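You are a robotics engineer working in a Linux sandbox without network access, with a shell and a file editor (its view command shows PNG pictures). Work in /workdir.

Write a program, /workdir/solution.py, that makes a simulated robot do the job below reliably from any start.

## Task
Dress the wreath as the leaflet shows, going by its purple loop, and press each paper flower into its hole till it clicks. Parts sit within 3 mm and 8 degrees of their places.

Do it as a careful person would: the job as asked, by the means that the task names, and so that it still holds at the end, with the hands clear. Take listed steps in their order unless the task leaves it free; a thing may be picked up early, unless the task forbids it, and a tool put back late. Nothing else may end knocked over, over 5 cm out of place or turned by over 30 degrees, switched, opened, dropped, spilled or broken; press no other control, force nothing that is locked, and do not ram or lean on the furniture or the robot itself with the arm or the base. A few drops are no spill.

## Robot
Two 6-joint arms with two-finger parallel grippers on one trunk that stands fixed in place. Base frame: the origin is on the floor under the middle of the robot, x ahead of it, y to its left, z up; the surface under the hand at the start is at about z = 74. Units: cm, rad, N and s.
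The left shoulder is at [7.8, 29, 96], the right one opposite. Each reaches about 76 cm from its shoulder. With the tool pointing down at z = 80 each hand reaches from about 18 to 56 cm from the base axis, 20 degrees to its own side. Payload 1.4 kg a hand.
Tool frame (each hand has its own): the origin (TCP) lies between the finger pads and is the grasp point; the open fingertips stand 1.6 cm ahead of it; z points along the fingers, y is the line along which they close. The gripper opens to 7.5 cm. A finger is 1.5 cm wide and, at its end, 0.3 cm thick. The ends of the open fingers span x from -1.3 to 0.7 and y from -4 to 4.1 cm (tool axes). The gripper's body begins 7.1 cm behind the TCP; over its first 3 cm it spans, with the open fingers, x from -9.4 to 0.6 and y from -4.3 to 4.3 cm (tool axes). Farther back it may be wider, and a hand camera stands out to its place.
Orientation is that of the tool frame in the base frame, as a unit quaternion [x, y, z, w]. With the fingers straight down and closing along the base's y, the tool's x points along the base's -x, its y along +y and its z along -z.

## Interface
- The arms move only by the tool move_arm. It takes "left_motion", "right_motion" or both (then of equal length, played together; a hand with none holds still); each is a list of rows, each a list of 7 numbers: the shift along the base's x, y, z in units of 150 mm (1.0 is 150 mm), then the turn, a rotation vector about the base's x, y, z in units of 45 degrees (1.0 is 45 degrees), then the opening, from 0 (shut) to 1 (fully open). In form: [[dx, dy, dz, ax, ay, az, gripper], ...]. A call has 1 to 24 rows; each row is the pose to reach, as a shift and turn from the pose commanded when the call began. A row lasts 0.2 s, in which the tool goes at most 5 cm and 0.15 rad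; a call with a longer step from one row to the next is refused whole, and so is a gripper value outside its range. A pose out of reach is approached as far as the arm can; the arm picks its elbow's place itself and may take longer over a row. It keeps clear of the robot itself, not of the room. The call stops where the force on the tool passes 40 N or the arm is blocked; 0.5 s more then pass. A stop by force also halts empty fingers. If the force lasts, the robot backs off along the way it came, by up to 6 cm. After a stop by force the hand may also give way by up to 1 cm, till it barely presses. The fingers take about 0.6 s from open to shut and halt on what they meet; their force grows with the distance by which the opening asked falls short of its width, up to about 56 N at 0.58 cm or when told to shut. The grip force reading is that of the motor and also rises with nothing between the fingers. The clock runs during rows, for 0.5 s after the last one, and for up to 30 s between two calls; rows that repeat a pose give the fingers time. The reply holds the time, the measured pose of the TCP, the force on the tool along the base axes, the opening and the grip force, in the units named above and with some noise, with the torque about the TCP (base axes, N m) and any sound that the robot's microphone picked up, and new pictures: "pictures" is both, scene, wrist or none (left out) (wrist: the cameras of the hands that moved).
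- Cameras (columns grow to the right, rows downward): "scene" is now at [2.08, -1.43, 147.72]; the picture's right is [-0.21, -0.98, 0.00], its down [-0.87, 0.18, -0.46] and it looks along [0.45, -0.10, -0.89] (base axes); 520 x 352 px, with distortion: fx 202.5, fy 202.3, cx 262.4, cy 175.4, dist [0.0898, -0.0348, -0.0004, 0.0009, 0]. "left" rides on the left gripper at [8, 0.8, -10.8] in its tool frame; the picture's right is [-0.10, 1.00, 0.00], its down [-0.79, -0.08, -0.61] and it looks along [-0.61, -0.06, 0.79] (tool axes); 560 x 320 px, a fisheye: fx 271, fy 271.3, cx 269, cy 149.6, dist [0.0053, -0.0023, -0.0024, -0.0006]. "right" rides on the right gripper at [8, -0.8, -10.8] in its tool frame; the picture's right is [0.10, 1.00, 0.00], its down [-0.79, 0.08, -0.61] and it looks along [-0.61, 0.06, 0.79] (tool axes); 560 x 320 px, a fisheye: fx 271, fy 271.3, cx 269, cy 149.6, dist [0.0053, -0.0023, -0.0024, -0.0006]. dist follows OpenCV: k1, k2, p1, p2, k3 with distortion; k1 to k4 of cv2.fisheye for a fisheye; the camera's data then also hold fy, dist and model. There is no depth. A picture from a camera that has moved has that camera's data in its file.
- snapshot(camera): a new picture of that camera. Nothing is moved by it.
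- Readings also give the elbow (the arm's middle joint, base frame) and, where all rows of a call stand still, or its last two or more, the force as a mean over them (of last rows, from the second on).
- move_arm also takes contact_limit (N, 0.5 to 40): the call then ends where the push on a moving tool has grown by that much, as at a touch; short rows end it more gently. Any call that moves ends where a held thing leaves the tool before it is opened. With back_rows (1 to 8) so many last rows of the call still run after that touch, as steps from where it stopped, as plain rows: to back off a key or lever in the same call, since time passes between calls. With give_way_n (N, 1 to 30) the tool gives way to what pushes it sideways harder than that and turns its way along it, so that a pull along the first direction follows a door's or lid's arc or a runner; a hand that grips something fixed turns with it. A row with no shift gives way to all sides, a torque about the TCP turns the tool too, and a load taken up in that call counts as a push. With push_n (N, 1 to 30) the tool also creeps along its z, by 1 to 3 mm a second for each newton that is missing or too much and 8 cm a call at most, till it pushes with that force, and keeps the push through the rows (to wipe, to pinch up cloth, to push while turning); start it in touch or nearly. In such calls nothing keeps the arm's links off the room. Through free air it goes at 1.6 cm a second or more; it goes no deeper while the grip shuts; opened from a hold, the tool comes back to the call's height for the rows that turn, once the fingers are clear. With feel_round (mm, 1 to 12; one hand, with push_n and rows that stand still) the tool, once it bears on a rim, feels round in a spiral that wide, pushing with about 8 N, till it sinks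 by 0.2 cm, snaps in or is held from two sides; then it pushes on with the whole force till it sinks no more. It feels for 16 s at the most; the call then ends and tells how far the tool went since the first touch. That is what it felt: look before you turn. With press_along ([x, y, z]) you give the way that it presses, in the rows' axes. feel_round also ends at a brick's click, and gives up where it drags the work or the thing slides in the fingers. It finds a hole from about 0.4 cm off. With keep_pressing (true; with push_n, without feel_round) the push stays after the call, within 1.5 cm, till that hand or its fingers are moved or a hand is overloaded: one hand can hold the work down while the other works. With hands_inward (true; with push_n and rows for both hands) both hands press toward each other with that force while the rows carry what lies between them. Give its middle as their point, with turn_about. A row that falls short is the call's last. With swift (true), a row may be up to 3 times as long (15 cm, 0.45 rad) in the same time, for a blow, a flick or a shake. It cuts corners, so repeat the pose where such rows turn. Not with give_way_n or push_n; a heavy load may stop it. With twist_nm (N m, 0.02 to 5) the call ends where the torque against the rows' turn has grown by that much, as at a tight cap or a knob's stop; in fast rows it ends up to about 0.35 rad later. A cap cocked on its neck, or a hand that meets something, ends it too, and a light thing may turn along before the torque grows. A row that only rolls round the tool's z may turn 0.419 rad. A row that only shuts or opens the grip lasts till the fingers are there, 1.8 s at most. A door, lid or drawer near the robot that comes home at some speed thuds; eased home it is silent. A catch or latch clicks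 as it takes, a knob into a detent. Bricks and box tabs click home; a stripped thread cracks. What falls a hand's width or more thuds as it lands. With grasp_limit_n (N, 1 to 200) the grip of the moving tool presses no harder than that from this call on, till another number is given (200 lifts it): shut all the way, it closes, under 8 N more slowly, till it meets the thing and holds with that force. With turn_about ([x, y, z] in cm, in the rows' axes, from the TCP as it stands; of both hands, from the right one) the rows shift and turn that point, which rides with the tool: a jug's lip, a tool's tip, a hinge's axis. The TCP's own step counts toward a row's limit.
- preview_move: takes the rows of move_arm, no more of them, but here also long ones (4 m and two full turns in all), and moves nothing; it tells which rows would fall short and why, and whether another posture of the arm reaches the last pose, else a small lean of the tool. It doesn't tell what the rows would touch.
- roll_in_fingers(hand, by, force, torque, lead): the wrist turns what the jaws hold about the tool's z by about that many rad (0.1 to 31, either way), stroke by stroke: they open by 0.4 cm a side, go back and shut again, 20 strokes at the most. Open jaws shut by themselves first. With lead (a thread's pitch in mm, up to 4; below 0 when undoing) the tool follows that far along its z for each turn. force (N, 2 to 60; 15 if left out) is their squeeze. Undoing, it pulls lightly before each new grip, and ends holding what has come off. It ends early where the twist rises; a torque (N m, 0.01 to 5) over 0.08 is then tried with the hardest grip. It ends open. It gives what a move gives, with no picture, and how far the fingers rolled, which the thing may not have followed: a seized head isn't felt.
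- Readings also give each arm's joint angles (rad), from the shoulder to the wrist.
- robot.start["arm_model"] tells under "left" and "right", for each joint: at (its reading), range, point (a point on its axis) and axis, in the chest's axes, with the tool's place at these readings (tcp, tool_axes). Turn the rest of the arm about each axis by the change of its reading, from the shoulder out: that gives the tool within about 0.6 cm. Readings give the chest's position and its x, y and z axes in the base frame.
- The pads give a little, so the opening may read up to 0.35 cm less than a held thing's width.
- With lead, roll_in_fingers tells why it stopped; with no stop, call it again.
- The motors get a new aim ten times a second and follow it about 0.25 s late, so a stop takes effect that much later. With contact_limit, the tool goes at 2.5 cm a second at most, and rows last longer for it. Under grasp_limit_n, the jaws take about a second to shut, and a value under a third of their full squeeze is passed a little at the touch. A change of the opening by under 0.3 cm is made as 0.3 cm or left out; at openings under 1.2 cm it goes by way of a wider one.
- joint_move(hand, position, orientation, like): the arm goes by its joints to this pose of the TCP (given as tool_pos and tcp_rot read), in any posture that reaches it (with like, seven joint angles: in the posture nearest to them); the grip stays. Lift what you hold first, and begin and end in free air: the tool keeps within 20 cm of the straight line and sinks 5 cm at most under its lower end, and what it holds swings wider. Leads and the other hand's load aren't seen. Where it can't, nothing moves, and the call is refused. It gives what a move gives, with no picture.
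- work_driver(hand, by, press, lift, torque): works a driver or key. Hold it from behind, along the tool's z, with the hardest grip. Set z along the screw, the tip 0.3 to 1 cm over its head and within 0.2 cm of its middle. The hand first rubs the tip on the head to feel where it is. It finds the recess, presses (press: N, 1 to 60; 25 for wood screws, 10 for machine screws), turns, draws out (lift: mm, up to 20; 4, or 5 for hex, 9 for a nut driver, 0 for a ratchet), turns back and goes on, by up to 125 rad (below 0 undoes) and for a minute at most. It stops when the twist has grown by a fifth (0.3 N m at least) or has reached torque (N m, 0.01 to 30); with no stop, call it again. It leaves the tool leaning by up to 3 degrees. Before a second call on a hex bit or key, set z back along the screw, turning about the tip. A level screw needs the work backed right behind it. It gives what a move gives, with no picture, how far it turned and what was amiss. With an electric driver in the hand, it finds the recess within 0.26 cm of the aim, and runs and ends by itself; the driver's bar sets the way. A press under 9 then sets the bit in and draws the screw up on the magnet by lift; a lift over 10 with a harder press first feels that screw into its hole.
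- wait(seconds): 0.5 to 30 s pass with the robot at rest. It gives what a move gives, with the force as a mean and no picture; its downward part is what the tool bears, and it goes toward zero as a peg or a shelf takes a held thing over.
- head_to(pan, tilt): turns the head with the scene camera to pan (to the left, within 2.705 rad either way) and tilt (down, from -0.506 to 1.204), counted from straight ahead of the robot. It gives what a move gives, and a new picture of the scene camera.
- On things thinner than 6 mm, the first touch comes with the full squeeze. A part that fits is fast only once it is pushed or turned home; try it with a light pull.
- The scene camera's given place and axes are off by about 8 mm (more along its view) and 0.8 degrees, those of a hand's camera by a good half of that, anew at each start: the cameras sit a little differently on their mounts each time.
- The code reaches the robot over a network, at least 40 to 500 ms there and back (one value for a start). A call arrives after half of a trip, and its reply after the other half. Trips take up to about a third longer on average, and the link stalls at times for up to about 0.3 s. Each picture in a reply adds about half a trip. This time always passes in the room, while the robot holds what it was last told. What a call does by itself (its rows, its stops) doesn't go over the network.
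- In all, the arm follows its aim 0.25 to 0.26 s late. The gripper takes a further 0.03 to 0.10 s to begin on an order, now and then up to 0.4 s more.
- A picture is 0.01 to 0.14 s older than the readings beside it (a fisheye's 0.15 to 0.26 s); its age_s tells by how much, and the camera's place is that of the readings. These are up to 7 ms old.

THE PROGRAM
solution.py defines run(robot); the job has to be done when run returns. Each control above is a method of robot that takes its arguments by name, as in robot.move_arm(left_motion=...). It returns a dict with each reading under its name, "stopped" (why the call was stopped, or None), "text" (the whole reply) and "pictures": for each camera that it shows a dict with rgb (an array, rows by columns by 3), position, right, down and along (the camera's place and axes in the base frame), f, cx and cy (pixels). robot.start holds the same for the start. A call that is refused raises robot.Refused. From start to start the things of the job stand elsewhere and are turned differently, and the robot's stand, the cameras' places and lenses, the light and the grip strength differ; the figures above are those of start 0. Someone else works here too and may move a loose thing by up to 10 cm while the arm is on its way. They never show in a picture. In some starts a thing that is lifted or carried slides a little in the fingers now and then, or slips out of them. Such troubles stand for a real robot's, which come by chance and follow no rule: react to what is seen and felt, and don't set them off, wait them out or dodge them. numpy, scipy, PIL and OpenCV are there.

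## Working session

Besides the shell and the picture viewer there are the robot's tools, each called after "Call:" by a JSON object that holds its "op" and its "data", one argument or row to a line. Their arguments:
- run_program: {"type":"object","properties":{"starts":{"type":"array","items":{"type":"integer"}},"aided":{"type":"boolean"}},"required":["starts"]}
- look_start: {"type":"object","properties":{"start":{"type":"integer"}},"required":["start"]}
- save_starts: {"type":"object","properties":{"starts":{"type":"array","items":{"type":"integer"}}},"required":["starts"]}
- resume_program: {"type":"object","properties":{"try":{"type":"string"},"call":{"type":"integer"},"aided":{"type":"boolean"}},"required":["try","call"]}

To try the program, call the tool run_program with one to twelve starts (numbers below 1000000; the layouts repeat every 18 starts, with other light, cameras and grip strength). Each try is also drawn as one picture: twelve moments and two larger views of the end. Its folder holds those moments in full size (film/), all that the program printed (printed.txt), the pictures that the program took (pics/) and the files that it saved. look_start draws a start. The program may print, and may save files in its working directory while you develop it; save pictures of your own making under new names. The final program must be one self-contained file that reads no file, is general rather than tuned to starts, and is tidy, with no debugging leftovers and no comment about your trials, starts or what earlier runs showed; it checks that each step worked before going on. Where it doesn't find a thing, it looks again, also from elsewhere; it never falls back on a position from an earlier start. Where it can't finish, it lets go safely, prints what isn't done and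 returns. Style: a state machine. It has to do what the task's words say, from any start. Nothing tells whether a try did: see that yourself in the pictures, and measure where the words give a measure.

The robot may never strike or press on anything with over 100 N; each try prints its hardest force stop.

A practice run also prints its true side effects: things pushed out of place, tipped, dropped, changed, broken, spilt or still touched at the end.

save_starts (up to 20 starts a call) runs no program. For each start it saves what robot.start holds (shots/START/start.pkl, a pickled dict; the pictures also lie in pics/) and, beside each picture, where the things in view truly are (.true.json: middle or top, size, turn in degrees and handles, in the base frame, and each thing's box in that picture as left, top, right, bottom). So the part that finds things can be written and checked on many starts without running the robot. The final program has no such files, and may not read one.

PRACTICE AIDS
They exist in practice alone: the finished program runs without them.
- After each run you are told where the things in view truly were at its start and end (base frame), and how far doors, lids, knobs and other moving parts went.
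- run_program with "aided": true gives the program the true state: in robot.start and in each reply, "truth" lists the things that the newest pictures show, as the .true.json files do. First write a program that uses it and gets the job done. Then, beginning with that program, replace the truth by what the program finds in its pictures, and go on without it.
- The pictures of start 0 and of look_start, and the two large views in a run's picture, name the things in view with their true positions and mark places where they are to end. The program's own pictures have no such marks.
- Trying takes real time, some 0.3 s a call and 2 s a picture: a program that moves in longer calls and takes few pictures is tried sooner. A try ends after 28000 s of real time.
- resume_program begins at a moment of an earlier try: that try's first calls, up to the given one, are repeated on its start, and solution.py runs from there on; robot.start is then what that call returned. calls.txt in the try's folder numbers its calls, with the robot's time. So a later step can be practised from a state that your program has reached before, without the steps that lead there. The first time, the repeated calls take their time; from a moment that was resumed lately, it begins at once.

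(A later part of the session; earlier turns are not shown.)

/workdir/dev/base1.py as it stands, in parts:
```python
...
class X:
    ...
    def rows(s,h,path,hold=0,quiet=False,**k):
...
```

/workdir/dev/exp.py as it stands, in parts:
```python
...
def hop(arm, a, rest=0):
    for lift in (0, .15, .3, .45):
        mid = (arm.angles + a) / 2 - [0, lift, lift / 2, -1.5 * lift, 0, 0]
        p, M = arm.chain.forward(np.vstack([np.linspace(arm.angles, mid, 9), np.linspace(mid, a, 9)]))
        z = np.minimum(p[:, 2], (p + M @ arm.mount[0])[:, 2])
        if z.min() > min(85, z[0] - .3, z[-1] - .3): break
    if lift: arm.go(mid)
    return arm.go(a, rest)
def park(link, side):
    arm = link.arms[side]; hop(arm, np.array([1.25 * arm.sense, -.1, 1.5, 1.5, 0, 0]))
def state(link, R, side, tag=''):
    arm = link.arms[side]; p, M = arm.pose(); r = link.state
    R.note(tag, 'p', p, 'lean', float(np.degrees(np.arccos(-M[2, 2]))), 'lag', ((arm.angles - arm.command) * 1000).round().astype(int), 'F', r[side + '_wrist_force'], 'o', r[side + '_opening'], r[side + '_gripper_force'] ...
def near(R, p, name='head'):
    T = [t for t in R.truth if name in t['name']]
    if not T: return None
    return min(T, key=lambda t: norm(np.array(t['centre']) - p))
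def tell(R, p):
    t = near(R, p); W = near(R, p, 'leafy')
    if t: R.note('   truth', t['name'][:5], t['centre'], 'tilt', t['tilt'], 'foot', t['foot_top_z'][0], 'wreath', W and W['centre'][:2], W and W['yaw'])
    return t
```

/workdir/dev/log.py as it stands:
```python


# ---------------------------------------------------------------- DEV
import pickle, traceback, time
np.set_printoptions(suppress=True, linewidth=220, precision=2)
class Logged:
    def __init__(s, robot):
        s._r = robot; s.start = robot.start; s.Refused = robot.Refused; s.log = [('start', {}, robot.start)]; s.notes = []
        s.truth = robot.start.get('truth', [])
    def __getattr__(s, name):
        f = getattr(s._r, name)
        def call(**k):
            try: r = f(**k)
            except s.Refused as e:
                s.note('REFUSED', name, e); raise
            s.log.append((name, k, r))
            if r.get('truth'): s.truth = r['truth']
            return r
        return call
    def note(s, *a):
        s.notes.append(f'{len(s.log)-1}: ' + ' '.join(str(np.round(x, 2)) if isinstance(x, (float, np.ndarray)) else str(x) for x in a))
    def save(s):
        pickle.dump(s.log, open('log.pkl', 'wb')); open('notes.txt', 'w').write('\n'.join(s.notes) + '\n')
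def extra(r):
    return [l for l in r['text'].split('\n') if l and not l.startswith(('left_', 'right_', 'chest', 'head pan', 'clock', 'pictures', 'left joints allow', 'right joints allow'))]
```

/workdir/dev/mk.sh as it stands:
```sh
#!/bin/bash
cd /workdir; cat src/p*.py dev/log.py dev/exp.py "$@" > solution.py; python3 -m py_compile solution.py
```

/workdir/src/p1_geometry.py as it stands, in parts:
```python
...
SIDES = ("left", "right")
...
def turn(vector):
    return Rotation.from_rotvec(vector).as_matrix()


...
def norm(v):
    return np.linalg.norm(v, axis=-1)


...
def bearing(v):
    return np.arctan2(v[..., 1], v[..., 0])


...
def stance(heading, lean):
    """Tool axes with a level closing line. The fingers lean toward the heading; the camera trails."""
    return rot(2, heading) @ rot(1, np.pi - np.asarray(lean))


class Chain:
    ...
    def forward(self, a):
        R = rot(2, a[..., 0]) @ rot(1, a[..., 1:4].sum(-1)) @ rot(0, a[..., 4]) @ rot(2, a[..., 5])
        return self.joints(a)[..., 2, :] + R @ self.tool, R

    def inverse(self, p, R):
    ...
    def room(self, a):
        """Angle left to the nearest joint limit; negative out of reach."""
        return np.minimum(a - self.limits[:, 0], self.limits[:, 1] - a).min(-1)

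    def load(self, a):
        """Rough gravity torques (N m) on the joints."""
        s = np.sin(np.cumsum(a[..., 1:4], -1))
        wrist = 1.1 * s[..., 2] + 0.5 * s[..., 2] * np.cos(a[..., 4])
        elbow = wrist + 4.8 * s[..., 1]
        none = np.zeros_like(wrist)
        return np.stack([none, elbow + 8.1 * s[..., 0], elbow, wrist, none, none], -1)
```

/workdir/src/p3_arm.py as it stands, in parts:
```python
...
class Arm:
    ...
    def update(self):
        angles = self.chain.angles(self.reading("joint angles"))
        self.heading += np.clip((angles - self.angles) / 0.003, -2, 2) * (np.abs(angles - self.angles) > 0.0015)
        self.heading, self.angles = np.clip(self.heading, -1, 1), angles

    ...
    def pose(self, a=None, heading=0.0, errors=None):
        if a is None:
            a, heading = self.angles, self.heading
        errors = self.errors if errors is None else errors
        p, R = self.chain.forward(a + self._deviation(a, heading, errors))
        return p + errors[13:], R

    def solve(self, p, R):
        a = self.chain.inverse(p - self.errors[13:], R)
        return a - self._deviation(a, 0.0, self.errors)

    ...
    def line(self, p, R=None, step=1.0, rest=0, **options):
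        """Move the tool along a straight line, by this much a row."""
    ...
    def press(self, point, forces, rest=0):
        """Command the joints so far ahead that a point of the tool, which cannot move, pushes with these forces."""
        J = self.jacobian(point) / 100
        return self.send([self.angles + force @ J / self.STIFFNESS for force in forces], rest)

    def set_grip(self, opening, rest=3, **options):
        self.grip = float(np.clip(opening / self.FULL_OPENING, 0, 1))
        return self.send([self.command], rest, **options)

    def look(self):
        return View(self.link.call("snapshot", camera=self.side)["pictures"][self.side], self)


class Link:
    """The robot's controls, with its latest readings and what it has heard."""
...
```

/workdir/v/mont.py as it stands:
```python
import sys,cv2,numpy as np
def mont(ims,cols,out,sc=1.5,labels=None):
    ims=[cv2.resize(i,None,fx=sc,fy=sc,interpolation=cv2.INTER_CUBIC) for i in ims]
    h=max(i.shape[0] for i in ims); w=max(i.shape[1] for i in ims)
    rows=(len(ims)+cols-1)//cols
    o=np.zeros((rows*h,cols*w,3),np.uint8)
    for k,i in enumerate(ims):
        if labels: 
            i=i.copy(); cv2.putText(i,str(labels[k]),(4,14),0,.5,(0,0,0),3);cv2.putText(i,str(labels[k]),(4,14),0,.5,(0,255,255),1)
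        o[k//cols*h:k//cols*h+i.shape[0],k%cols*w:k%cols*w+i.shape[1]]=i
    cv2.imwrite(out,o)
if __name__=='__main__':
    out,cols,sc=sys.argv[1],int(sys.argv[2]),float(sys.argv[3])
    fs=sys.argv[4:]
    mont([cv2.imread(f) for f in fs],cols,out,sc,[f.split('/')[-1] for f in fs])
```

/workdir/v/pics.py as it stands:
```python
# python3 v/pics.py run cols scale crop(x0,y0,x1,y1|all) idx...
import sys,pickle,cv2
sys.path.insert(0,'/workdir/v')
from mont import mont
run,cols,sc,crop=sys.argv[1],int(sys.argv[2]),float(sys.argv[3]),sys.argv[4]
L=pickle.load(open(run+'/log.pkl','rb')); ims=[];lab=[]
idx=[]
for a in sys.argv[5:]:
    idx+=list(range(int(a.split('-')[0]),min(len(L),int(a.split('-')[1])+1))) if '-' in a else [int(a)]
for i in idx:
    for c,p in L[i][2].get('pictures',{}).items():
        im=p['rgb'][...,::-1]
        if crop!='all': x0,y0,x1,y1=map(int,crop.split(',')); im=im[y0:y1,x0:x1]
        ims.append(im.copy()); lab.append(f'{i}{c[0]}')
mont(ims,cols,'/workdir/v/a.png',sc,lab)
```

```bash
cd /workdir; grep -v -e VIEW -e ERRORS runs/010_start3/notes.txt | cut -c1-210; cat runs/010_start3/printed.txt | head
```

```text
22: calib left 7 q 0.81 ring off [-0.21 -0.35 -0.15] [-0.02 -0.15  0.7   0.54 -1.67  0.92] [ 0.05 -0.45  0.28] [ 0.53 -0.28  0.22]
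60:    truth hydra [40.2, 52.8, 76.6] tilt 0 foot 74.0 wreath [43.5, 7.1] -90.0
60: ===== left hydrangea head [40.2 52.8 76.6] 74.0
61: down p [40.2  52.78 77.89] lean 29.74 lag [ -5 -18 -18  22 -14   0] F [0.6, 0.1, 2.8] o 7.51 0.0  
62:    truth hydra [40.2, 52.8, 76.6] tilt 0 foot 74.0 wreath [43.5, 7.1] -90.0
63: grip p [40.26 52.82 77.91] lean 29.91 lag [ -5 -18 -18  19 -14   0] F [1.0, 0.8, 3.3] o 4.4 16.2  
64:    truth hydra [40.4, 52.4, 76.6] tilt 6 foot 73.7 wreath [43.5, 7.1] -90.0
64: tip in tool [2.05 0.   3.33]
68: --- off (0, 1.1) tip moved [-0.3   0.49 -0.13] 0.5152267 eyelet-H [-0.2   0.26  0.  ] True
78: landed [-1.83 -0.47] height 1.63
79: stroke p [53.13 10.04 79.57] lean 27.26 lag [ -3 -34   4  -2  -4   0] F [-4.6, 1.9, 4.2] o 4.37 16.5  
79: tip - H (fwd,left,up) [-0.13  1.11 -0.26] joints moved [-3. 39.  0. -2. -4.  0.] 49.18
80:    truth hydra [53.1, 10.1, 78.5] tilt 9 foot 75.5 wreath [43.5, 7.1] -90.0
80: touch: seen [-0.39  1.03] tip change [ 0.12 -0.06 -0.35] 0.59997135
82: --- off (0, 0) tip moved [0.08 0.06 0.03] 0.6616799 eyelet-H [-0.13  0.15  0.  ] True
95: landed [ 1.58 -1.65] height 1.2
96: stroke p [53.1   8.98 79.43] lean 28.21 lag [ -1 -35   4   0  -2   0] F [-8.4, 3.0, 3.8] o 4.37 16.4  
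96: tip - H (fwd,left,up) [-0.07  0.   -0.24] joints moved [-1. 33.  0.  0. -2.  0.] 43.24
97:    truth hydra [53.0, 8.9, 78.4] tilt 6 foot 75.5 wreath [43.5, 7.1] -90.0
97: touch: seen [-0.47 -0.02] tip change [ 0.24 -0.03 -0.4 ] 0.72667694
99: --- off (0, 0) tip moved [-0.12 -0.03 -0.06] 0.6021592 eyelet-H [-0.13  0.21  0.  ] True
108: landed [ 1.95 -3.24] height 0.97
109: stroke p [53.54  8.83 79.53] lean 29.28 lag [ -2 -44   4  -2  -1   0] F [-3.7, 2.2, 4.8] o 4.37 16.4  
109: tip - H (fwd,left,up) [ 0.16 -0.04  0.2 ] joints moved [-2. 19.  0. -2. -1.  0.] 38.11
110:    truth hydra [53.5, 8.7, 78.5] tilt 6 foot 75.6 wreath [43.5, 7.1] -90.0
110: touch: seen [ 0.4  -0.04] tip change [-0.11  0.01  0.29] 0.62420034
112: --- off (0, 0) tip moved [0.17 0.03 0.08] 0.51982653 eyelet-H [-0.    0.22  0.  ] True
113: landed [-0.57  0.65] height 0.9
114: stroke p [53.4   8.93 79.56] lean 28.88 lag [ -1 -37   4  -2   0   0] F [-7.1, 3.1, 4.2] o 4.37 15.9  
114: tip - H (fwd,left,up) [-0.02 -0.04 -0.12] joints moved [-1. 22.  0. -2.  0.  0.] 34.86
115:    truth hydra [53.4, 8.8, 78.5] tilt 6 foot 75.6 wreath [43.5, 7.1] -90.0
115: touch: seen [ 0.2  -0.08] tip change [-0.26 -0.04  0.  ] 0.6155631
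117: --- off (0.2, 0) tip moved [0.05 0.01 0.03] 0.49425158 eyelet-H [0.01 0.18 0.  ] True
119: landed [0.67 1.09] height 0.8
120: stroke p [53.51  8.97 79.53] lean 28.99 lag [  1 -38   4  -2   0   2] F [-1.3, 0.8, 5.1] o 4.37 16.6  
120: tip - H (fwd,left,up) [ 0.23  0.03 -0.07] joints moved [ 1. 19.  0. -2.  0.  2.] 32.81
121:    truth hydra [53.4, 8.9, 78.5] tilt 6 foot 75.6 wreath [43.5, 7.1] -90.0
121: touch: seen [0.2  0.01] tip change [-0.01 -0.03 -0.07] 0.5837424
123: --- off (-0.2, 0) tip moved [0.06 0.06 0.03] 0.51701653 eyelet-H [-0.14  0.2   0.  ] True
126: landed [0.61 0.54] height 1.18
127: stroke p [53.02  9.1  79.2 ] lean 27.7 lag [  0 -31   4  -4  -1   0] F [-6.3, 3.1, 2.7] o 4.37 16.1  
127: tip - H (fwd,left,up) [-0.26  0.03 -0.38] joints moved [ 0. 34.  0. -4. -1.  0.] 40.86
128:    truth hydra [52.9, 9.0, 78.2] tilt 6 foot 75.3 wreath [43.5, 7.1] -90.0
129: press 3 p [52.97  9.1  79.19] lean 27.59 lag [ -2 -18 -11 -18  -3   0] F [-0.9, -0.3, 1.4] o 4.37 16.2  
130:    truth hydra [52.9, 9.0, 78.2] tilt 6 foot 75.3 wreath [43.5, 7.1] -90.0
131: press 6 p [52.82  9.15 79.02] lean 27.31 lag [  0 -35 -17 -39   0   1] F [1.6, -0.1, 2.6] o 4.37 16.0  
132:    truth hydra [52.8, 9.1, 78.0] tilt 6 foot 75.2 wreath [43.4, 7.1] -90.0
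133: press 9 p [52.47  9.31 78.25] lean 26.25 lag [  0 -40 -29 -55  -2   1] F [0.5, -0.2, 4.1] o 4.37 16.8  
134:    truth hydra [52.5, 9.2, 77.3] tilt 7 foot 74.3 wreath [43.1, 7.1] -89.0
135: press 12 p [52.39  9.34 77.98] lean 26.09 lag [  0 -67 -37 -75  -3   2] F [2.9, -0.9, 11.0] o 4.37 16.0  
136:    truth hydra [52.5, 9.2, 77.2] tilt 7 foot 74.2 wreath [43.1, 7.1] -89.0
137: press 16 p [52.29  9.52 77.51] lean 25.75 lag [   0  -86  -50 -100  -15    2] F [4.0, -1.4, 13.6] o 4.25 15.7  
138:    truth hydra [52.6, 9.4, 77.1] tilt 2 foot 74.4 wreath [43.1, 7.1] -89.0
139: press 20 p [52.17  9.63 77.2 ] lean 25.48 lag [   0 -113  -63 -117  -11    4] F [2.3, -1.3, 19.3] o 4.22 16.5  
140:    truth hydra [52.6, 9.4, 77.1] tilt 1 foot 74.4 wreath [43.1, 7.1] -89.0
141: press 25 p [51.97  9.61 77.  ] lean 25.14 lag [  -2 -144  -80 -138  -11    5] F [0.5, 0.1, 24.0] o 4.22 16.6  
142:    truth hydra [52.6, 9.4, 77.1] tilt 1 foot 74.4 wreath [43.1, 7.1] -89.0
143: eased p [52.54  9.46 77.71] lean 26.48 lag [  4 -11  -7  -7  -2   0] F [-3.9, 2.1, 3.9] o 4.22 16.7  
146:    truth hydra [52.5, 9.3, 77.1] tilt 0 foot 74.5 wreath [43.0, 7.1] -90.0
149:    truth chrys [61.1, 28.1, 76.2] tilt 0 foot 74.0 wreath [43.0, 7.1] -90.0
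149: ===== left chrysanthemum head [61.1 28.1 76.2] 74.0
150: down p [61.07 28.19 77.1 ] lean 30.13 lag [  5 -28  -7   9  10   9] F [0.0, 0.2, 2.5] o 7.51 0.0  
151:    truth chrys [61.1, 28.1, 76.2] tilt 0 foot 74.0 wreath [43.0, 7.1] -90.0
152: grip p [61.07 28.21 77.11] lean 30.13 lag [  5 -28  -7   9   8   6] F [-3.6, 1.1, 3.6] o 3.7 16.0  
153:    truth chrys [61.1, 27.9, 76.2] tilt 9 foot 73.6 wreath [43.0, 7.1] -90.0
153: tip in tool [1.52 0.   2.7 ]
157: --- off (0, 0) tip moved [0.04 0.35 0.02] 0.6574188 eyelet-H [-0.13  0.03  0.  ] True
168: landed [-1.61 -0.53] height 1.01
169: stroke p [43.31 17.55 78.98] lean 27.37 lag [  1 -26   2 -16  -2   0] F [-3.8, 1.2, 3.1] o 3.7 16.6  
169: tip - H (fwd,left,up) [ 0.17  0.02 -0.37] joints moved [  1.  43.  -2. -16.  -2.   0.] 49.91
170:    truth chrys [43.0, 17.5, 77.8] tilt 9 foot 75.3 wreath [43.0, 7.1] -90.0
171: press 3 p [43.31 17.55 78.98] lean 27.37 lag [  0 -14  -9 -20   1   0] F [1.3, 0.4, 2.2] o 3.7 16.6  
172:    truth chrys [43.0, 17.5, 77.8] tilt 8 foot 75.3 wreath [43.0, 7.1] -90.0
173: press 6 p [43.2  17.56 78.86] lean 27.14 lag [ -3 -25 -16 -40   0   0] F [0.2, 0.9, 3.5] o 3.7 16.3  
174:    truth chrys [43.0, 17.5, 77.8] tilt 8 foot 75.3 wreath [43.0, 7.1] -90.0
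175: press 9 p [43.14 17.6  78.72] lean 26.92 lag [  2 -36 -27 -60   2   0] F [0.6, 0.6, 4.6] o 3.7 16.6  
176:    truth chrys [43.0, 17.5, 77.7] tilt 8 foot 75.2 wreath [42.9, 7.1] -90.0
177: press 12 p [42.49 17.81 78.1 ] lean 25.25 lag [  0 -42 -32 -64   3   0] F [2.2, -1.5, 4.1] o 3.77 20.4  
178:    truth chrys [42.3, 17.7, 77.0] tilt 9 foot 74.5 wreath [42.5, 7.3] -88.0
179: press 16 p [42.17 17.95 77.77] lean 24.64 lag [  1 -65 -39 -93   4   2] F [1.4, -0.4, 10.2] o 3.77 20.3  
180:    truth chrys [42.2, 17.8, 76.8] tilt 7 foot 74.4 wreath [42.5, 7.3] -88.0
181: press 20 p [42.14 17.96 77.63] lean 24.65 lag [   0  -84  -53 -115    5   -1] F [0.4, -1.1, 17.7] o 3.77 19.6  
182:    truth chrys [42.2, 17.8, 76.8] tilt 7 foot 74.3 wreath [42.5, 7.3] -88.0
183: press 25 p [41.92 18.06 77.45] lean 24.26 lag [   2 -106  -65 -137    6   -1] F [0.0, -0.3, 22.2] o 3.77 20.6  
184:    truth chrys [42.2, 17.8, 76.8] tilt 7 foot 74.3 wreath [42.5, 7.3] -88.0
185: eased p [42.47 17.85 77.93] lean 25.48 lag [-2 -9 -7 -7  0 -2] F [0.2, 0.7, 3.8] o 3.77 19.7  
188:    truth chrys [42.4, 18.1, 76.8] tilt 0 foot 74.6 wreath [42.6, 7.5] -88.0
204: calib right 7 q 0.77 ring off [-0.   -0.01 -0.53] [ 0.03 -0.09 -0.01 -0.    2.9  -1.62] [ 0.32 -0.08 -0.68] [-0.29  0.83  0.03]
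241:    truth peony [61.6, -18.0, 76.5] tilt 0 foot 74.0 wreath [42.6, 7.5] -88.0
241: ===== right peony head [ 61.6 -18.   76.5] 74.0
242: down p [ 61.52 -18.03  77.59] lean 29.68 lag [ -1 -23 -16  21  -4 -14] F [1.3, 0.3, 2.4] o 7.51 0.1  
243:    truth peony [61.6, -18.0, 76.5] tilt 0 foot 74.0 wreath [42.6, 7.5] -88.0
244: grip p [ 61.33 -18.07  77.2 ] lean 29.46 lag [ -1 -22  -3  11  -4 -14] F [-4.2, -1.3, 2.8] o 4.55 16.6  
245:    truth peony [61.5, -17.7, 76.5] tilt 5 foot 73.7 wreath [42.6, 7.5] -88.0
245: tip in tool [1.36 0.   2.91]
249: --- off (0, 1.1) tip moved [0.16 0.14 0.07] 0.8025619 eyelet-H [-0.35 -0.25  0.  ] True
255: landed [0.03 0.26] height 0.96
256: stroke p [46.55 -1.32 79.26] lean 27.48 lag [  1 -34   4  -2   0   0] F [-2.8, -2.4, 4.8] o 4.55 16.9  
256: tip - H (fwd,left,up) [-0.07  1.12 -0.27] joints moved [ 1. 28.  0. -2.  0.  0.] 38.45
257:    truth peony [46.4, -1.4, 78.4] tilt 7 foot 75.5 wreath [42.6, 7.5] -88.0
257: touch: seen [-0.44  1.08] tip change [ 0.2  -0.01 -0.41] 0.7548272
259: --- off (0, 0) tip moved [ 0.01 -0.    0.  ] 0.82058954 eyelet-H [-0.26 -0.31  0.  ] True
261: landed [-1.12  0.28] height 1.59
262: stroke p [47.41 -1.97 79.01] lean 27.99 lag [  0 -33   4  -3  -2   0] F [-6.1, -3.4, 3.6] o 4.55 16.8  
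262: tip - H (fwd,left,up) [-0.1  -0.01 -0.28] joints moved [ 0. 41.  0. -3. -2.  0.] 50.16
263:    truth peony [47.3, -2.0, 78.1] tilt 4 foot 75.4 wreath [42.6, 7.5] -88.0
264: press 3 p [47.41 -1.97 79.01] lean 27.99 lag [  0 -18 -11 -20   0   0] F [1.9, 1.5, 2.1] o 4.55 16.7  
265:    truth peony [47.3, -2.0, 78.1] tilt 4 foot 75.4 wreath [42.6, 7.5] -88.0
266: press 6 p [47.39 -1.98 78.96] lean 27.99 lag [  0 -35 -19 -43   0   0] F [1.7, 1.6, 4.2] o 4.55 17.2  
267:    truth peony [47.3, -2.0, 78.0] tilt 4 foot 75.3 wreath [42.6, 7.5] -88.0
268: press 9 p [46.87 -2.27 78.04] lean 26.59 lag [  1 -39 -23 -59  -1  -2] F [0.7, 1.4, 6.0] o 4.55 16.9  
269:    truth peony [46.8, -2.3, 77.1] tilt 4 foot 74.4 wreath [42.3, 7.2] -90.0
270: press 12 p [46.86 -2.35 77.89] lean 26.54 lag [ -1 -67 -38 -78   1   0] F [2.5, 2.3, 11.7] o 4.55 17.0  
271:    truth peony [46.8, -2.3, 77.1] tilt 4 foot 74.4 wreath [42.3, 7.2] -90.0
272: press 16 p [46.76 -2.39 77.74] lean 26.32 lag [  1 -90 -52 -98   0  -2] F [0.4, 1.4, 15.3] o 4.55 16.9  
273:    truth peony [46.8, -2.3, 77.1] tilt 4 foot 74.4 wreath [42.3, 7.2] -90.0
274: press 20 p [46.63 -2.54 77.56] lean 25.81 lag [   2 -112  -68 -114    7   -1] F [-3.2, -1.4, 19.2] o 4.55 16.6  
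275:    truth peony [46.8, -2.3, 77.1] tilt 4 foot 74.4 wreath [42.3, 7.2] -90.0
276: press 25 p [46.43 -2.68 77.33] lean 25.38 lag [   4 -141  -79 -143   11   -5] F [-3.9, 0.0, 23.8] o 4.55 17.5  
277:    truth peony [46.8, -2.3, 77.0] tilt 3 foot 74.4 wreath [42.3, 7.2] -90.0
278: eased p [46.97 -2.35 77.96] lean 27.06 lag [  1 -12   0 -19   4   2] F [3.3, 1.7, 3.2] o 4.55 17.7  
281:    truth peony [46.9, -2.3, 77.0] tilt 0 foot 74.5 wreath [42.4, 7.1] -90.0
286: HAND
291: HAND
```

```bash
cd /workdir; grep -v -e VIEW -e ERRORS -e press -e landed runs/010_start13/notes.txt | cut -c1-170 | awk '!/truth/ || (prev !~ /truth/) {print} {prev=$0}' | head -90; python3 - <<'E'
import pickle
for s in (3,13):
    L=pickle.load(open(f'/workdir/runs/010_start{s}/log.pkl','rb'))
    for i,e in enumerate(L):
        t=e[2].get('text','')
        if 'heard' in t or 'click' in t: print(s,i,[l for l in t.split('\n') if 'heard' in l or 'click' in l])
L=pickle.load(open(f'/workdir/runs/010_start3/log.pkl','rb'))
print(L[268][2]['text'], L[268][2].keys())
E
```

```text
22: calib left 7 q 0.94 ring off [-0.3  -0.49 -0.98] [ 0.01  0.13 -0.3   2.02  1.01  1.26] [0.15 0.38 0.56] [ 0.96  0.47 -0.18]
60:    truth peony [44.6, 45.0, 76.5] tilt 0 foot 74.0 wreath [39.7, 7.2] -90.0
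60: ===== left peony head [44.6 45.  76.5] 74.0
61: down p [44.38 44.89 77.51] lean 29.56 lag [  0 -18  -9  17   2  -2] F [0.5, -0.3, 2.9] o 7.5 0.1  
62:    truth peony [44.6, 45.0, 76.5] tilt 0 foot 74.0 wreath [39.7, 7.2] -90.0
63: grip p [44.47 44.88 77.53] lean 29.78 lag [ -1 -18  -8  12   2  -2] F [-2.1, 0.3, 3.6] o 4.59 16.0  
64:    truth peony [44.7, 44.9, 76.5] tilt 2 foot 73.9 wreath [39.7, 7.2] -90.0
64: tip in tool [1.56 0.   3.18]
68: --- off (0, 1.1) tip moved [-0.18  0.31 -0.07] 0.8578859 eyelet-H [-0.13  0.33  0.  ] True
78: stroke p [49.25  5.93 79.44] lean 27.34 lag [  0 -37   4  -2   2   0] F [-7.9, 4.4, 5.3] o 4.59 16.0  
78: tip - H (fwd,left,up) [-0.12  1.04 -0.14] joints moved [ 0. 26.  0. -2.  2.  0.] 39.61
79:    truth peony [49.7, 5.7, 78.4] tilt 7 foot 75.5 wreath [39.7, 7.2] -90.0
79: touch: seen [-0.34  1.04] tip change [ 0.14  0.01 -0.23] 0.78697366
81: --- off (0, 0) tip moved [-0.03  0.01 -0.02] 0.7786516 eyelet-H [0.07 0.11 0.  ] True
89: stroke p [49.23  4.82 79.46] lean 28.44 lag [  2 -40   4  -2   1   0] F [-4.6, 2.6, 4.4] o 4.59 16.4  
89: tip - H (fwd,left,up) [ 0.01 -0.    0.03] joints moved [ 2. 26.  0. -2.  1.  0.] 41.92
90:    truth peony [49.7, 4.4, 78.4] tilt 3 foot 75.7 wreath [39.7, 7.2] -90.0
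90: touch: seen [-0.1   0.01] tip change [ 0.11  0.01 -0.03] 0.679572
92: --- off (0, 0) tip moved [-0.03 -0.02 -0.02] 0.81836206 eyelet-H [0.09 0.18 0.  ] True
95: stroke p [49.31  4.77 79.49] lean 28.66 lag [  0 -42   6  -2   2   0] F [-7.1, 4.3, 4.5] o 4.59 15.9  
95: tip - H (fwd,left,up) [ 0.04 -0.08  0.06] joints moved [ 0. 31.  2. -2.  2.  0.] 49.0
96:    truth peony [49.8, 4.4, 78.4] tilt 3 foot 75.7 wreath [39.7, 7.2] -90.0
96: touch: seen [ 0.45 -0.08] tip change [-0.34  0.01  0.25] 0.7133369
98: --- off (0, 0) tip moved [ 0.16 -0.03  0.08] 0.8639729 eyelet-H [0.06 0.14 0.  ] True
104: stroke p [48.89  4.95 79.09] lean 27.37 lag [ -1 -28   4  -3   0   0] F [-2.2, 1.4, 3.0] o 4.59 16.7  
104: tip - H (fwd,left,up) [-0.17 -0.11 -0.55] joints moved [-1. 33.  0. -3.  0.  0.] 36.95
105:    truth peony [49.3, 4.7, 77.8] tilt 4 foot 75.1 wreath [39.7, 7.2] -90.0
120: eased p [48.56  5.26 77.57] lean 26.43 lag [ 0 -8 -9 -8 -5  0] F [0.0, -0.1, 2.6] o 4.54 16.0  
123:    truth peony [49.1, 4.9, 77.0] tilt 0 foot 74.5 wreath [39.6, 7.3] -90.0
126: ===== left hydrangea head [44.8 34.8 77.4] 74.8
127: down p [44.58 34.78 78.58] lean 29.87 lag [  4 -20  -4  10  11  13] F [1.4, 0.9, 3.5] o 7.5 0.1  
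128:    truth hydra [44.8, 34.8, 77.4] tilt 0 foot 74.8 wreath [39.6, 7.3] -90.0
129: grip p [44.58 34.79 78.5 ] lean 29.93 lag [  4 -18  -2   5   9   8] F [-2.9, 0.1, 3.5] o 4.28 16.1  
130:    truth hydra [44.8, 34.7, 77.4] tilt 1 foot 74.8 wreath [39.6, 7.3] -90.0
130: tip in tool [1.67 0.   3.31]
134: --- off (0, 0) tip moved [-0.16  0.23 -0.06] 0.84498066 eyelet-H [-0.06  0.2   0.  ] True
136: stroke p [43.7  16.68 79.52] lean 27.2 lag [  0 -33   4  -2   0   0] F [-6.4, 1.9, 5.8] o 4.28 15.4  
136: tip - H (fwd,left,up) [-0.12 -0.04 -0.25] joints moved [ 0. 35.  0. -2.  0.  0.] 48.85
137:    truth hydra [43.8, 16.4, 78.5] tilt 5 foot 75.7 wreath [39.6, 7.3] -90.0
137: touch: seen [-0.41 -0.04] tip change [ 0.14 -0.01 -0.36] 0.7059399
139: --- off (0, 0) tip moved [0.01 0.03 0.01] 0.8291415 eyelet-H [0.02 0.32 0.  ] False
143: stroke p [43.93 16.68 78.91] lean 27.38 lag [  0 -22   5  -8   2   0] F [-3.7, 0.6, 3.1] o 4.28 16.3  
143: tip - H (fwd,left,up) [-0.22 -0.06 -0.62] joints moved [ 0. 44.  1. -8.  2.  0.] 46.47
144:    truth hydra [44.0, 16.4, 77.8] tilt 5 foot 75.0 wreath [39.6, 7.3] -90.0
159: eased p [43.17 16.97 77.83] lean 25.77 lag [ 2 -8 -9 -7 -6  1] F [-0.5, 0.2, 6.0] o 4.23 16.1  
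162:    truth hydra [43.4, 16.8, 77.1] tilt 0 foot 74.5 wreath [39.2, 7.4] -88.0
178: calib right 7 q 0.7 ring off [ 0.11  0.28 -1.18] [ 0.04 -0.11 -0.09  2.19  4.15  0.37] [-0.11 -0.45 -0.44] [ 0.25  0.96 -0.19]
215:    truth hydra [48.1, -25.7, 77.4] tilt 0 foot 74.8 wreath [39.2, 7.4] -88.0
215: ===== right hydrangea head [ 48.1 -25.7  77.4] 74.8
216: down p [ 47.99 -25.58  78.79] lean 29.81 lag [  3 -24 -13  22 -11 -10] F [0.8, -0.6, 3.5] o 7.5 0.1  
217:    truth hydra [48.1, -25.7, 77.4] tilt 0 foot 74.8 wreath [39.2, 7.4] -88.0
218: grip p [ 48.07 -25.61  78.8 ] lean 30.09 lag [  3 -24 -11  15  -9 -10] F [2.2, -0.4, 4.0] o 4.37 15.9  
219:    truth hydra [48.1, -25.5, 77.5] tilt 6 foot 74.6 wreath [39.2, 7.4] -88.0
219: tip in tool [1.97 0.   3.48]
223: --- off (0, 1.1) tip moved [ 0.16 -0.36  0.09] 0.6950085 eyelet-H [-0.22 -0.24  0.  ] True
226: stroke p [43.11 -0.99 79.9 ] lean 27.6 lag [  2 -29   4  -3  -2   0] F [-2.5, -1.7, 3.5] o 4.31 16.0  
226: tip - H (fwd,left,up) [-0.18  1.12 -0.45] joints moved [ 2. 35.  0. -3. -2.  0.] 41.77
227:    truth hydra [42.7, -1.3, 78.5] tilt 3 foot 75.7 wreath [39.2, 7.4] -88.0
227: touch: seen [-0.65  1.16] tip change [ 0.21  0.08 -0.62] 0.590506
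229: --- off (0, 0) tip moved [ 0.01 -0.1   0.01] 0.6899301 eyelet-H [-0.12 -0.06  0.  ] True
231: stroke p [44.06 -1.34 79.57] lean 28.47 lag [ -1 -32   6  -2  -2   0] F [-2.7, -2.8, 3.1] o 4.31 16.3  
231: tip - H (fwd,left,up) [-0.21 -0.03 -0.36] joints moved [-1. 35.  2. -2. -2.  0.] 44.63
232:    truth hydra [43.8, -1.7, 78.2] tilt 5 foot 75.4 wreath [39.2, 7.4] -88.0
247: eased p [43.39 -1.96 78.05] lean 26.27 lag [ -2 -12  -7  -7   3   2] F [0.4, 1.1, 4.8] o 4.17 16.2  
250:    truth hydra [43.5, -2.6, 77.1] tilt 0 foot 74.5 wreath [39.0, 6.9] -90.0
253: ===== right peony head [ 55.  -15.8  76.5] 74.0
254: down p [ 54.98 -15.82  77.78] lean 30.14 lag [ -4 -28  -8  11  16 -14] F [0.7, 0.5, 2.4] o 7.48 0.1  
255:    truth peony [55.0, -15.8, 76.5] tilt 0 foot 74.0 wreath [39.0, 6.9] -90.0
256: grip p [ 54.91 -15.82  77.67] lean 30.15 lag [ -4 -28  -3   6  14 -14] F [-0.2, -0.4, 3.4] o 4.56 16.3  
257:    truth peony [54.9, -15.7, 76.5] tilt 2 foot 73.9 wreath [39.0, 6.9] -90.0
257: tip in tool [1.82 0.   3.19]
261: --- off (0, 0) tip moved [ 0.22 -0.2   0.11] 0.5458571 eyelet-H [-0.02  0.26  0.  ] True
269: stroke p [30.85 -0.75 79.71] lean 27.36 lag [  2 -32   6  -2  -2   2] F [-3.2, -3.5, 3.9] o 4.56 16.2  
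269: tip - H (fwd,left,up) [-0.22 -0.   -0.36] joints moved [ 2. 38.  2. -2. -2.  2.] 50.68
270:    truth peony [30.6, -1.3, 78.4] tilt 3 foot 75.7 wreath [39.0, 6.9] -90.0
270: touch: seen [-0.48  0.05] tip change [ 0.07  0.07 -0.44] 0.65038127
272: --- off (0, 0) tip moved [-0.08 -0.01 -0.03] 0.5758546 eyelet-H [0.1  0.27 0.  ] False
279: stroke p [31.13 -0.58 79.04] lean 27.57 lag [  0 -23   6  -7  -2   2] F [-2.6, -2.9, 3.0] o 4.56 16.2  
279: tip - H (fwd,left,up) [-0.19 -0.   -0.61] joints moved [ 0. 47.  2. -7. -2.  2.] 50.73
280:    truth peony [30.9, -1.3, 77.6] tilt 3 foot 75.0 wreath [39.0, 6.9] -90.0
295: eased p [30.66 -1.16 77.86] lean 25.68 lag [ 0 -7 -9 -7  4  0] F [0.7, 0.2, 3.0] o 4.45 16.5  
298:    truth peony [30.6, -1.8, 77.0] tilt 0 foot 74.5 wreath [38.8, 6.5] -89.0
303: HAND
307: REFUSED joint_move it found no way there; nothing moved
308: HAND
clock: 469.5
left_tool_pos: [13.97, 54.62, 102.68]
left_tcp_rot: [-0.58, 0.804, 0.079, 0.104]
left_wrist_force: [0.5, 0.3, -0.1]
left_mean force: [0.57, 0.57, -0.38]
left_wrist_torque: [0.04, -0.06, 0.01]
left_opening: 6.47
left_gripper_force: 0.1
left_joint angles: [-1.251, -0.108, 0.0, 1.73, 1.258, 1.578, -0.003]
left_elbow: [5.7, 29.2, 122.2]
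right_tool_pos: [46.66, -2.26, 77.96]
right_tcp_rot: [-0.281, 0.931, 0.092, 0.213]
right_wrist_force: [0.7, 1.4, 6.0]
right_mean force: [1.44, 1.05, 5.13]
right_wrist_torque: [-0.04, 0.04, 0.01]
right_opening: 4.55
right_gripper_force: 16.9
right_joint angles: [0.579, 0.792, 0.0, 1.566, 0.316, 1.515, 0.005]
right_elbow: [23.4, -18.59, 114.49]
right joints allow a turn about the tool's z of: [2.094, -2.094]
chest position: [-0.0, -0.02, 96.01]
chest axes: [[1.0, 0.0, 0.0], [0.0, 1.0, 0.0], [0.0, 0.0, 1.0]]
head pan, tilt: [-0.002, 0.7] dict_keys(['stopped', 'text', 'clock', 'left_tool_pos', 'left_tcp_rot', 'left_wrist_force', 'left_mean force', 'left_wrist_torque', 'left_opening', 'left_gripper_force', 'left_joint angles', 'left_elbow', 'right_tool_pos', 'right_tcp_rot', 'right_wrist_force', 'right_mean force', 'right_wrist_torque', 'right_opening', 'right_gripper_force', 'right_joint angles', 'right_elbow', "right joints allow a turn about the tool's z of", 'chest position', 'chest axes', 'head pan, tilt', 'truth', 'pictures'])
```

```bash
cd /workdir; cat >> dev/exp.py <<'E'
def restore(R, run, call):
    "link as it was after that call of an earlier try"
    L = pickle.load(open(f'/workdir/runs/{run}/log.pkl', 'rb')); now = R.start; R.start = L[0][2]; link = Link(R); R.start = now
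    cmd = {s: link.arms[s].chain.forward(link.arms[s].angles) for s in SIDES}
    for name, k, r in L[1:call + 1]:
        if 'clock' in r:
            link.state = r
            for a in link.arms.values(): a.update()
        if name == 'joint_move': cmd[k['hand']] = np.array(k['position']), Rotation.from_quat(k['orientation']).as_matrix()
        for s in SIDES:
            if s + '_motion' in k:
                m = np.array(k[s + '_motion'][-1]); cmd[s] = cmd[s][0] + 15 * m[:3], turn(m[3:6] * np.pi / 4) @ cmd[s][1]; link.arms[s].grip = m[6]
    for s in SIDES: link.arms[s].command = link.arms[s].chain.inverse(*cmd[s])
    for l in open(f'/workdir/runs/{run}/notes.txt'):
        if 'ERRORS' in l and int(l.split(':')[0]) <= call: link.arms[l.split()[2]].errors = np.array(eval(l[l.index('['):]))
    R.note('restored', list(now.keys())[-6:], link.state['clock'], now.get('clock'))
    return link
E
cat > dev/e8.py <<'E'
def run(robot):
    R = Logged(robot)
    try:
        link = restore(R, '010_start3', 278); side = 'right'; arm = link.arms[side]; tip = np.array([1.6, 0, 2.6]); H = np.array([46.9, -2.3, 77])
        def st(tag): state(link, R, side, tag); arm.look(); t = tell(R, H); W = near(R, H, 'leafy'); R.note('   wreath', W['centre'], W['tilt'])
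        for f in (28, 33, 38):
            arm.press(tip, [np.array([0, 0, -f * u]) for u in (.5, .8, 1)], rest=4); st(f'press {f}')
        arm.press(tip, [np.array([0, 0, -f * u]) for u in (.5, 0)], rest=1); st('eased')
        p, M = arm.pose()
        for dz in (.5, 1., 1.5, 2.5, 4, 0.2):
            arm.line(p + [0, 0, dz], M, step=.3, rest=3); st(f'pull {dz}')
        arm.set_grip(6.5); arm.line(p + [0, 0, 8], step=2, rest=2); st('released')
        # crack threshold, on a seated hydrangea
        t = near(R, np.array([51.9, 9.3, 77.1])); H = np.array(t['centre']); M = stance(bearing(H - arm.chain.base) , np.radians(30)); g = H + [0, 0, 1.3]
        arm.set_grip(7.5); hop(arm, arm.solve(g + [0, 0, 8], M)); arm.line(g, M, rest=2)
        for f in (20, 24, 28, 32, 36, 40, 45):
            arm.set_grip(0, rest=6, grasp_limit_n=f); state(link, R, side, f'grip {f}')
            if 'crack' in link.state['text']: break
        arm.set_grip(7.5); arm.line(g + [0, 0, 8], step=2, rest=2); st('released')
        # press on top of the seated chrysanthemum with shut fingers
        park(link, side); side = 'left'; arm = link.arms[side]; arm.set_grip(0)
        t = near(R, np.array([42.4, 17.7, 76.8])); H = np.array([42.4, 17.7, 76.8]) if norm(np.array(t['centre']) - [42.4, 17.7, 76.8]) > 3 else np.array(t['centre'])
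        M = stance(bearing(H - arm.chain.base), np.radians(10)); tip = np.array([0, 0, 1.6]); g = H + [0, 0, 2.2] - M @ tip
        hop(arm, arm.solve(g + [0, 0, 5], M)); arm.line(g, M, step=.6, rest=2); st('on top')
        for f in (6, 12, 18, 24, 30, 36):
            arm.press(tip, [np.array([0, 0, -f * u]) for u in (.8, 1)], rest=3); c = 'crack' in link.state['text']; st(f'top {f}')
            if c: break
        arm.line(g + [0, 0, 6], M, step=2, rest=2)
        # body boundary
        rng = np.random.default_rng(1); out = []
        for side in SIDES:
            arm = link.arms[side]; park(link, side); p0, R0 = arm.chain.forward(arm.command); n = 0
            while n < 200:
                p = np.array([rng.uniform(14, 32), arm.sense * rng.uniform(-10, 50), rng.choice([76.5, 78, 84, 90])]); M = stance(rng.uniform(-np.pi, np.pi), rng.uniform(-.7, .85))
                if arm.chain.room(arm.chain.inverse(p, M)) < .05: continue
                n += 1; rows = []; pa, Ra = p0, R0
                for a in np.linspace(arm.command, arm.chain.inverse(p + [0, 0, 10], M), 5)[1:]:
                    pa, Ra = arm.chain.forward(a); rows.append((pa, Ra))
                rows.append((p, M))
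                m = [np.r_[(q - p0) / 15, Rotation.from_matrix(N @ R0.T).as_rotvec() / (np.pi / 4), 1].tolist() for q, N in rows]
                try: r = robot.preview_move(**{side + '_motion': m}); out.append((side, p, M, r['text']))
                except robot.Refused as e: out.append((side, p, M, 'REFUSED ' + str(e)))
            pickle.dump(out, open('preview.pkl', 'wb'))
    except Exception: R.note(traceback.format_exc())
    finally: R.save()
E
dev/mk.sh dev/e8.py; sed -n 276,279p runs/010_start3/calls.txt
```

```text
276 477.9 s move_arm
277 478.1 s snapshot
278 479.9 s move_arm
279 481.7 s move_arm
```

Call:
{"op": "resume_program", "data": {
  "try": "010_start3",
  "call": 278,
  "aided": true
}}

```text
start 3: the program ran to its end; ended at 673 s after 457 calls; force stops 0; side effects: wreath ball0 broken; picture: runs/011_start3/film.png
truly, at the start (base frame, cm): leafy wreath ring middle [43.5, 7.1, 75.2], turned -90.0 degrees; peony head middle [25.5, 29.3, 76.5], turned 165.0 degrees; rose head middle [27.4, -33.5, 75.2], turned 96.0 degrees; chrysanthemum head middle [51.0, -32.5, 76.2], turned -128.0 degrees; hydrangea head middle [40.2, 52.8, 76.6], turned -50.0 degrees; rose head middle [24.0, -20.7, 76.3], turned -177.0 degrees; rose head middle [34.1, 26.1, 75.2], turned -78.0 degrees; peony head middle [37.6, -12.2, 75.5], turned -60.0 degrees; chrysanthemum head middle [61.1, 28.1, 76.2], turned 28.0 degrees; rose head middle [38.0, 45.3, 75.2], turned 9.0 degrees; hydrangea head middle [40.1, -28.5, 75.6], turned 180.0 degrees; rose head middle [36.6, -38.4, 75.2], turned 99.0 degrees; chrysanthemum head middle [45.1, 48.6, 76.2], turned 116.0 degrees; peony head middle [61.6, -18.0, 76.5], turned 68.0 degrees; rose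 head middle [25.6, 40.1, 75.2], turned -119.0 degrees; chrysanthemum head middle [51.7, 23.6, 76.2], turned -29.0 degrees
truly, at the end (base frame, cm): leafy wreath ring middle [44.3, 5.5, 75.2], turned -100.0 degrees; peony head middle [25.5, 29.3, 76.5], turned 165.0 degrees; rose head middle [27.4, -33.5, 75.2], turned 96.0 degrees; chrysanthemum head middle [51.0, -32.5, 76.2], turned -128.0 degrees; hydrangea head middle [54.1, 5.9, 77.1], turned -115.0 degrees; rose head middle [24.0, -20.7, 76.3], turned -177.0 degrees; rose head middle [33.8, 26.0, 75.2], turned -107.0 degrees; peony head middle [37.6, -12.2, 75.5], turned -60.0 degrees; chrysanthemum head middle [46.3, 15.9, 76.8], turned 5.0 degrees; rose head middle [38.0, 45.3, 75.2], turned 9.0 degrees; hydrangea head middle [40.1, -28.5, 75.6], turned 180.0 degrees; rose head middle [36.6, -38.4, 75.2], turned 99.0 degrees; chrysanthemum head middle [45.1, 48.6, 76.2], turned 116.0 degrees; peony head middle [46.9, -4.6, 77.0], turned 79.0 degrees; rose head middle [25.6, 40.1, 75.2], turned -119.0 degrees; chrysanthemum head middle [51.7, 23.6, 76.2], turned -29.0 degrees
```

```bash
cd /workdir; cut -c1-190 runs/011_start3/notes.txt; python3 - <<'E'
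import pickle,collections,re
O=pickle.load(open('/workdir/runs/011_start3/preview.pkl','rb'))
C=collections.Counter(re.sub(r'[-\d.]+','#',o[3])[:260] for o in O)
for k,v in C.most_common(8): print(v,repr(k))
E
```

```text
0: restored ['chest position', 'chest axes', 'head pan, tilt', 'truth', 'pictures', 'arm_model'] 479.9 479.9
1: press 28 p [46.37 -2.79 77.24] lean 25.52 lag [   2 -154  -85 -172   19  -10] F [-0.8, 1.2, 24.3] o 4.55 17.1  
2:    truth peony [46.8, -2.3, 77.0] tilt 2 foot 74.4 wreath [42.3, 7.2] -90.0
2:    wreath [42.3, 7.2, 75.2] 0
3: press 33 p [46.2  -2.82 76.69] lean 25.04 lag [   4 -176 -108 -194   26   -9] F [1.7, 3.4, 29.5] o 4.55 17.7  
4:    truth peony [46.8, -2.3, 77.0] tilt 2 foot 74.4 wreath [42.3, 7.2] -90.0
4:    wreath [42.3, 7.2, 75.2] 0
6: press 38 p [46.98 -2.33 77.98] lean 27.63 lag [ 0 -3 -2  0  2  0] F [1.3, 1.7, 1.5] o 4.55 17.3  ['stops so far: 1']
7:    truth peony [46.8, -2.3, 77.0] tilt 1 foot 74.5 wreath [42.3, 7.2] -90.0
7:    wreath [42.3, 7.2, 75.2] 0
8: eased p [46.98 -2.33 77.98] lean 27.63 lag [0 0 0 0 0 0] F [-4.1, -2.1, 1.0] o 4.55 17.1  ['stops so far: 1']
9:    truth peony [46.8, -2.3, 77.0] tilt 1 foot 74.5 wreath [42.3, 7.2] -90.0
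9:    wreath [42.3, 7.2, 75.2] 0
10: pull 0.5 p [46.99 -2.35 78.49] lean 27.67 lag [  7  31  22 -17  12  -1] F [-1.6, 0.2, -4.7] o 4.55 17.2  ['stops so far: 1']
11:    truth peony [46.8, -2.3, 77.4] tilt 2 foot 74.8 wreath [42.3, 7.2] -90.0
11:    wreath [42.3, 7.2, 75.2] 0
12: pull 1.0 p [47.02 -2.39 78.81] lean 27.38 lag [  5  38  16 -12 -12  -1] F [-1.0, 0.3, -4.6] o 4.55 16.9  ['stops so far: 1']
13:    truth peony [46.8, -2.3, 77.8] tilt 2 foot 75.2 wreath [42.3, 7.2] -90.0
13:    wreath [42.3, 7.2, 75.2] 0
14: pull 1.5 p [46.9  -2.37 79.36] lean 27.36 lag [  1  34   4 -13   9  -1] F [3.6, 2.0, -3.9] o 4.55 17.0  ['stops so far: 1']
15:    truth peony [46.7, -2.3, 78.3] tilt 2 foot 75.8 wreath [42.3, 7.2] -90.0
15:    wreath [42.3, 7.2, 75.2] 0
16: pull 2.5 p [47.01 -2.28 80.39] lean 27.52 lag [  2  36  16 -13 -14  -1] F [0.2, -0.2, -4.0] o 4.55 16.6  ['stops so far: 1']
17:    truth peony [46.8, -2.2, 79.3] tilt 2 foot 76.8 wreath [42.3, 7.2] -90.0
17:    wreath [42.3, 7.2, 75.2] 0
18: pull 4 p [46.93 -2.37 81.81] lean 27.44 lag [  5  34  22 -16  -2  -1] F [-0.7, 0.0, -4.0] o 4.55 16.5  ['stops so far: 1']
19:    truth peony [46.8, -2.3, 80.8] tilt 2 foot 78.2 wreath [42.3, 7.2] -90.0
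19:    wreath [42.3, 7.2, 75.2] 0
20: pull 0.2 p [46.95 -2.32 78.27] lean 27.73 lag [  1 -27  -9  13  -2  -1] F [-0.3, 0.9, 3.2] o 4.55 17.3  ['stops so far: 1']
21:    truth peony [46.8, -2.3, 77.4] tilt 2 foot 74.8 wreath [42.3, 7.2] -90.0
21:    wreath [42.3, 7.2, 75.2] 0
23: released p [47.15 -2.21 86.31] lean 27.88 lag [ 6 33  6 -5  0 12] F [-0.3, -0.5, -4.1] o 6.55 0.0  ['stops so far: 1']
24:    truth peony [46.7, -2.2, 77.0] tilt 0 foot 74.5 wreath [42.3, 7.2] -90.0
24:    wreath [42.3, 7.2, 75.2] 0
28: grip 20 p [51.76  9.26 78.64] lean 29.86 lag [  4  32  -8  20 -10   1] F [8.3, 7.3, -0.2] o 4.37 16.4  ['stops so far: 1']
29: grip 24 p [51.82  9.31 78.77] lean 30.09 lag [  4  30  -8  18 -10   1] F [4.1, 3.8, -0.1] o 4.33 22.0  ['stops so far: 1']
30: grip 28 p [51.82  9.31 78.77] lean 30.09 lag [  4  30  -8  18 -10   1] F [4.4, 3.0, -0.2] o 4.29 27.4  ['stops so far: 1']
31: grip 32 p [51.82  9.31 78.77] lean 30.09 lag [  4  30  -8  18 -10   1] F [4.5, 3.5, -0.2] o 4.29 27.9  ['stops so far: 1']
32: grip 36 p [51.83  9.3  78.77] lean 30.09 lag [ 4 30 -8 18 -9  1] F [10.1, 7.7, 0.3] o 4.25 30.2  ['stops so far: 1']
33: grip 40 p [51.84  9.3  78.86] lean 30.14 lag [ 4 28 -7 18 -9  1] F [9.8, 8.5, -0.2] o 4.25 31.0  ['stops so far: 1']
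34: grip 45 p [51.82  9.19 78.68] lean 29.97 lag [ 2 28 -1 15 -9  1] F [5.6, 5.4, -0.3] o 4.0 36.7  ['heard: crack', 'stops so far: 1']
35: released p [51.82  9.19 78.68] lean 29.97 lag [ 2 28 -1 15 -9  1] F [9.7, 8.4, -2.4] o 7.47 0.1  ['stops so far: 1']
36:    truth hydra [51.9, 9.3, 77.1] tilt 0 foot 74.5 wreath [42.3, 7.2] -90.0
36:    wreath [42.3, 7.2, 75.2] 0
41: on top p [42.4  17.87 80.18] lean 10.29 lag [  5  -9 -14  -1  24  -5] F [-0.4, -1.4, 3.6] o 0.07 0.0  ['stops so far: 1']
42:    truth chrys [46.3, 15.9, 76.8] tilt 0 foot 74.6 wreath [44.3, 5.5] -100.0
42:    wreath [44.3, 5.5, 75.2] 0
43: top 6 p [42.12 18.06 79.44] lean 9.13 lag [  3  -6 -16   0   3   0] F [-1.3, -1.0, 3.1] o 0.07 0.1  ['stops so far: 1']
44:    truth chrys [46.3, 15.9, 76.8] tilt 0 foot 74.6 wreath [44.3, 5.5] -100.0
44:    wreath [44.3, 5.5, 75.2] 0
45: top 12 p [41.29 18.39 77.95] lean 6.93 lag [  2 -18 -16  -3   4  -1] F [-1.8, -1.4, 7.7] o 0.07 0.1  ['stops so far: 1']
46:    truth chrys [46.3, 15.9, 76.8] tilt 0 foot 74.6 wreath [44.3, 5.5] -100.0
46:    wreath [44.3, 5.5, 75.2] 0
47: top 18 p [41.27 18.39 77.77] lean 6.82 lag [  0 -72 -42  23   4  -1] F [-1.7, -0.2, 19.1] o 0.07 0.5  ['stops so far: 1']
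48:    truth chrys [46.3, 15.9, 76.8] tilt 0 foot 74.6 wreath [44.3, 5.5] -100.0
48:    wreath [44.3, 5.5, 75.2] 0
49: top 24 p [41.24 18.4  77.7 ] lean 6.71 lag [   0 -101  -55   36    5   -1] F [-3.6, 0.1, 24.7] o 0.07 0.0  ['stops so far: 1']
50:    truth chrys [46.3, 15.9, 76.8] tilt 0 foot 74.6 wreath [44.3, 5.5] -100.0
50:    wreath [44.3, 5.5, 75.2] 0
51: top 30 p [41.03 18.53 77.36] lean 6.11 lag [   2 -120  -67   46    9   -2] F [-1.5, -0.3, 29.4] o 0.07 0.1  ['stops so far: 1']
52:    truth chrys [46.3, 15.9, 76.8] tilt 0 foot 74.6 wreath [44.3, 5.5] -100.0
52:    wreath [44.3, 5.5, 75.2] 0
53: top 36 p [40.88 18.53 77.1 ] lean 5.55 lag [   1 -144  -84   70   14   -2] F [-4.2, 0.0, 35.4] o 0.07 0.2  ['stops so far: 1']
54:    truth chrys [46.3, 15.9, 76.8] tilt 0 foot 74.6 wreath [44.3, 5.5] -100.0
54:    wreath [44.3, 5.5, 75.2] 0
213 'every row is in reach'
22 'right hand would fall short: row #, # (row #: joint # at its end (# is at the shoulder); short by # cm and # rad; another posture of the arm reaches the last pose)'
21 "right hand would fall short: row # (row #: the arm would meet the robot's body; short by # cm and # rad; no clear posture reaches the last pose from here)"
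16 'left hand would fall short: row #, # (row #: joint # at its end (# is at the shoulder); short by # cm and # rad; another posture of the arm reaches the last pose)'
14 "left hand would fall short: row # (row #: the arm would meet the robot's body; short by # cm and # rad; no clear posture reaches the last pose from here; it does with the tool turned by [#, #, #] rad about the base axes)"
14 "right hand would fall short: row # (row #: the arm would meet the robot's body; short by # cm and # rad; no clear posture reaches the last pose from here; it does with the tool turned by [#, #, #] rad about the base axes)"
12 'right hand would fall short: row #, # (row #: joint # at its end (# is at the shoulder); short by # cm and # rad; no clear posture reaches the last pose from here)'
9 'right hand would fall short: row # (row #: joint # at its end (# is at the shoulder); short by # cm and # rad; another posture of the arm reaches the last pose)'
```

```bash
cd /workdir; python3 v/pics.py runs/010_start3 3 3 190,40,360,220 249 257 263 267 269 277 170 176 184
```

```text
(no output)
```

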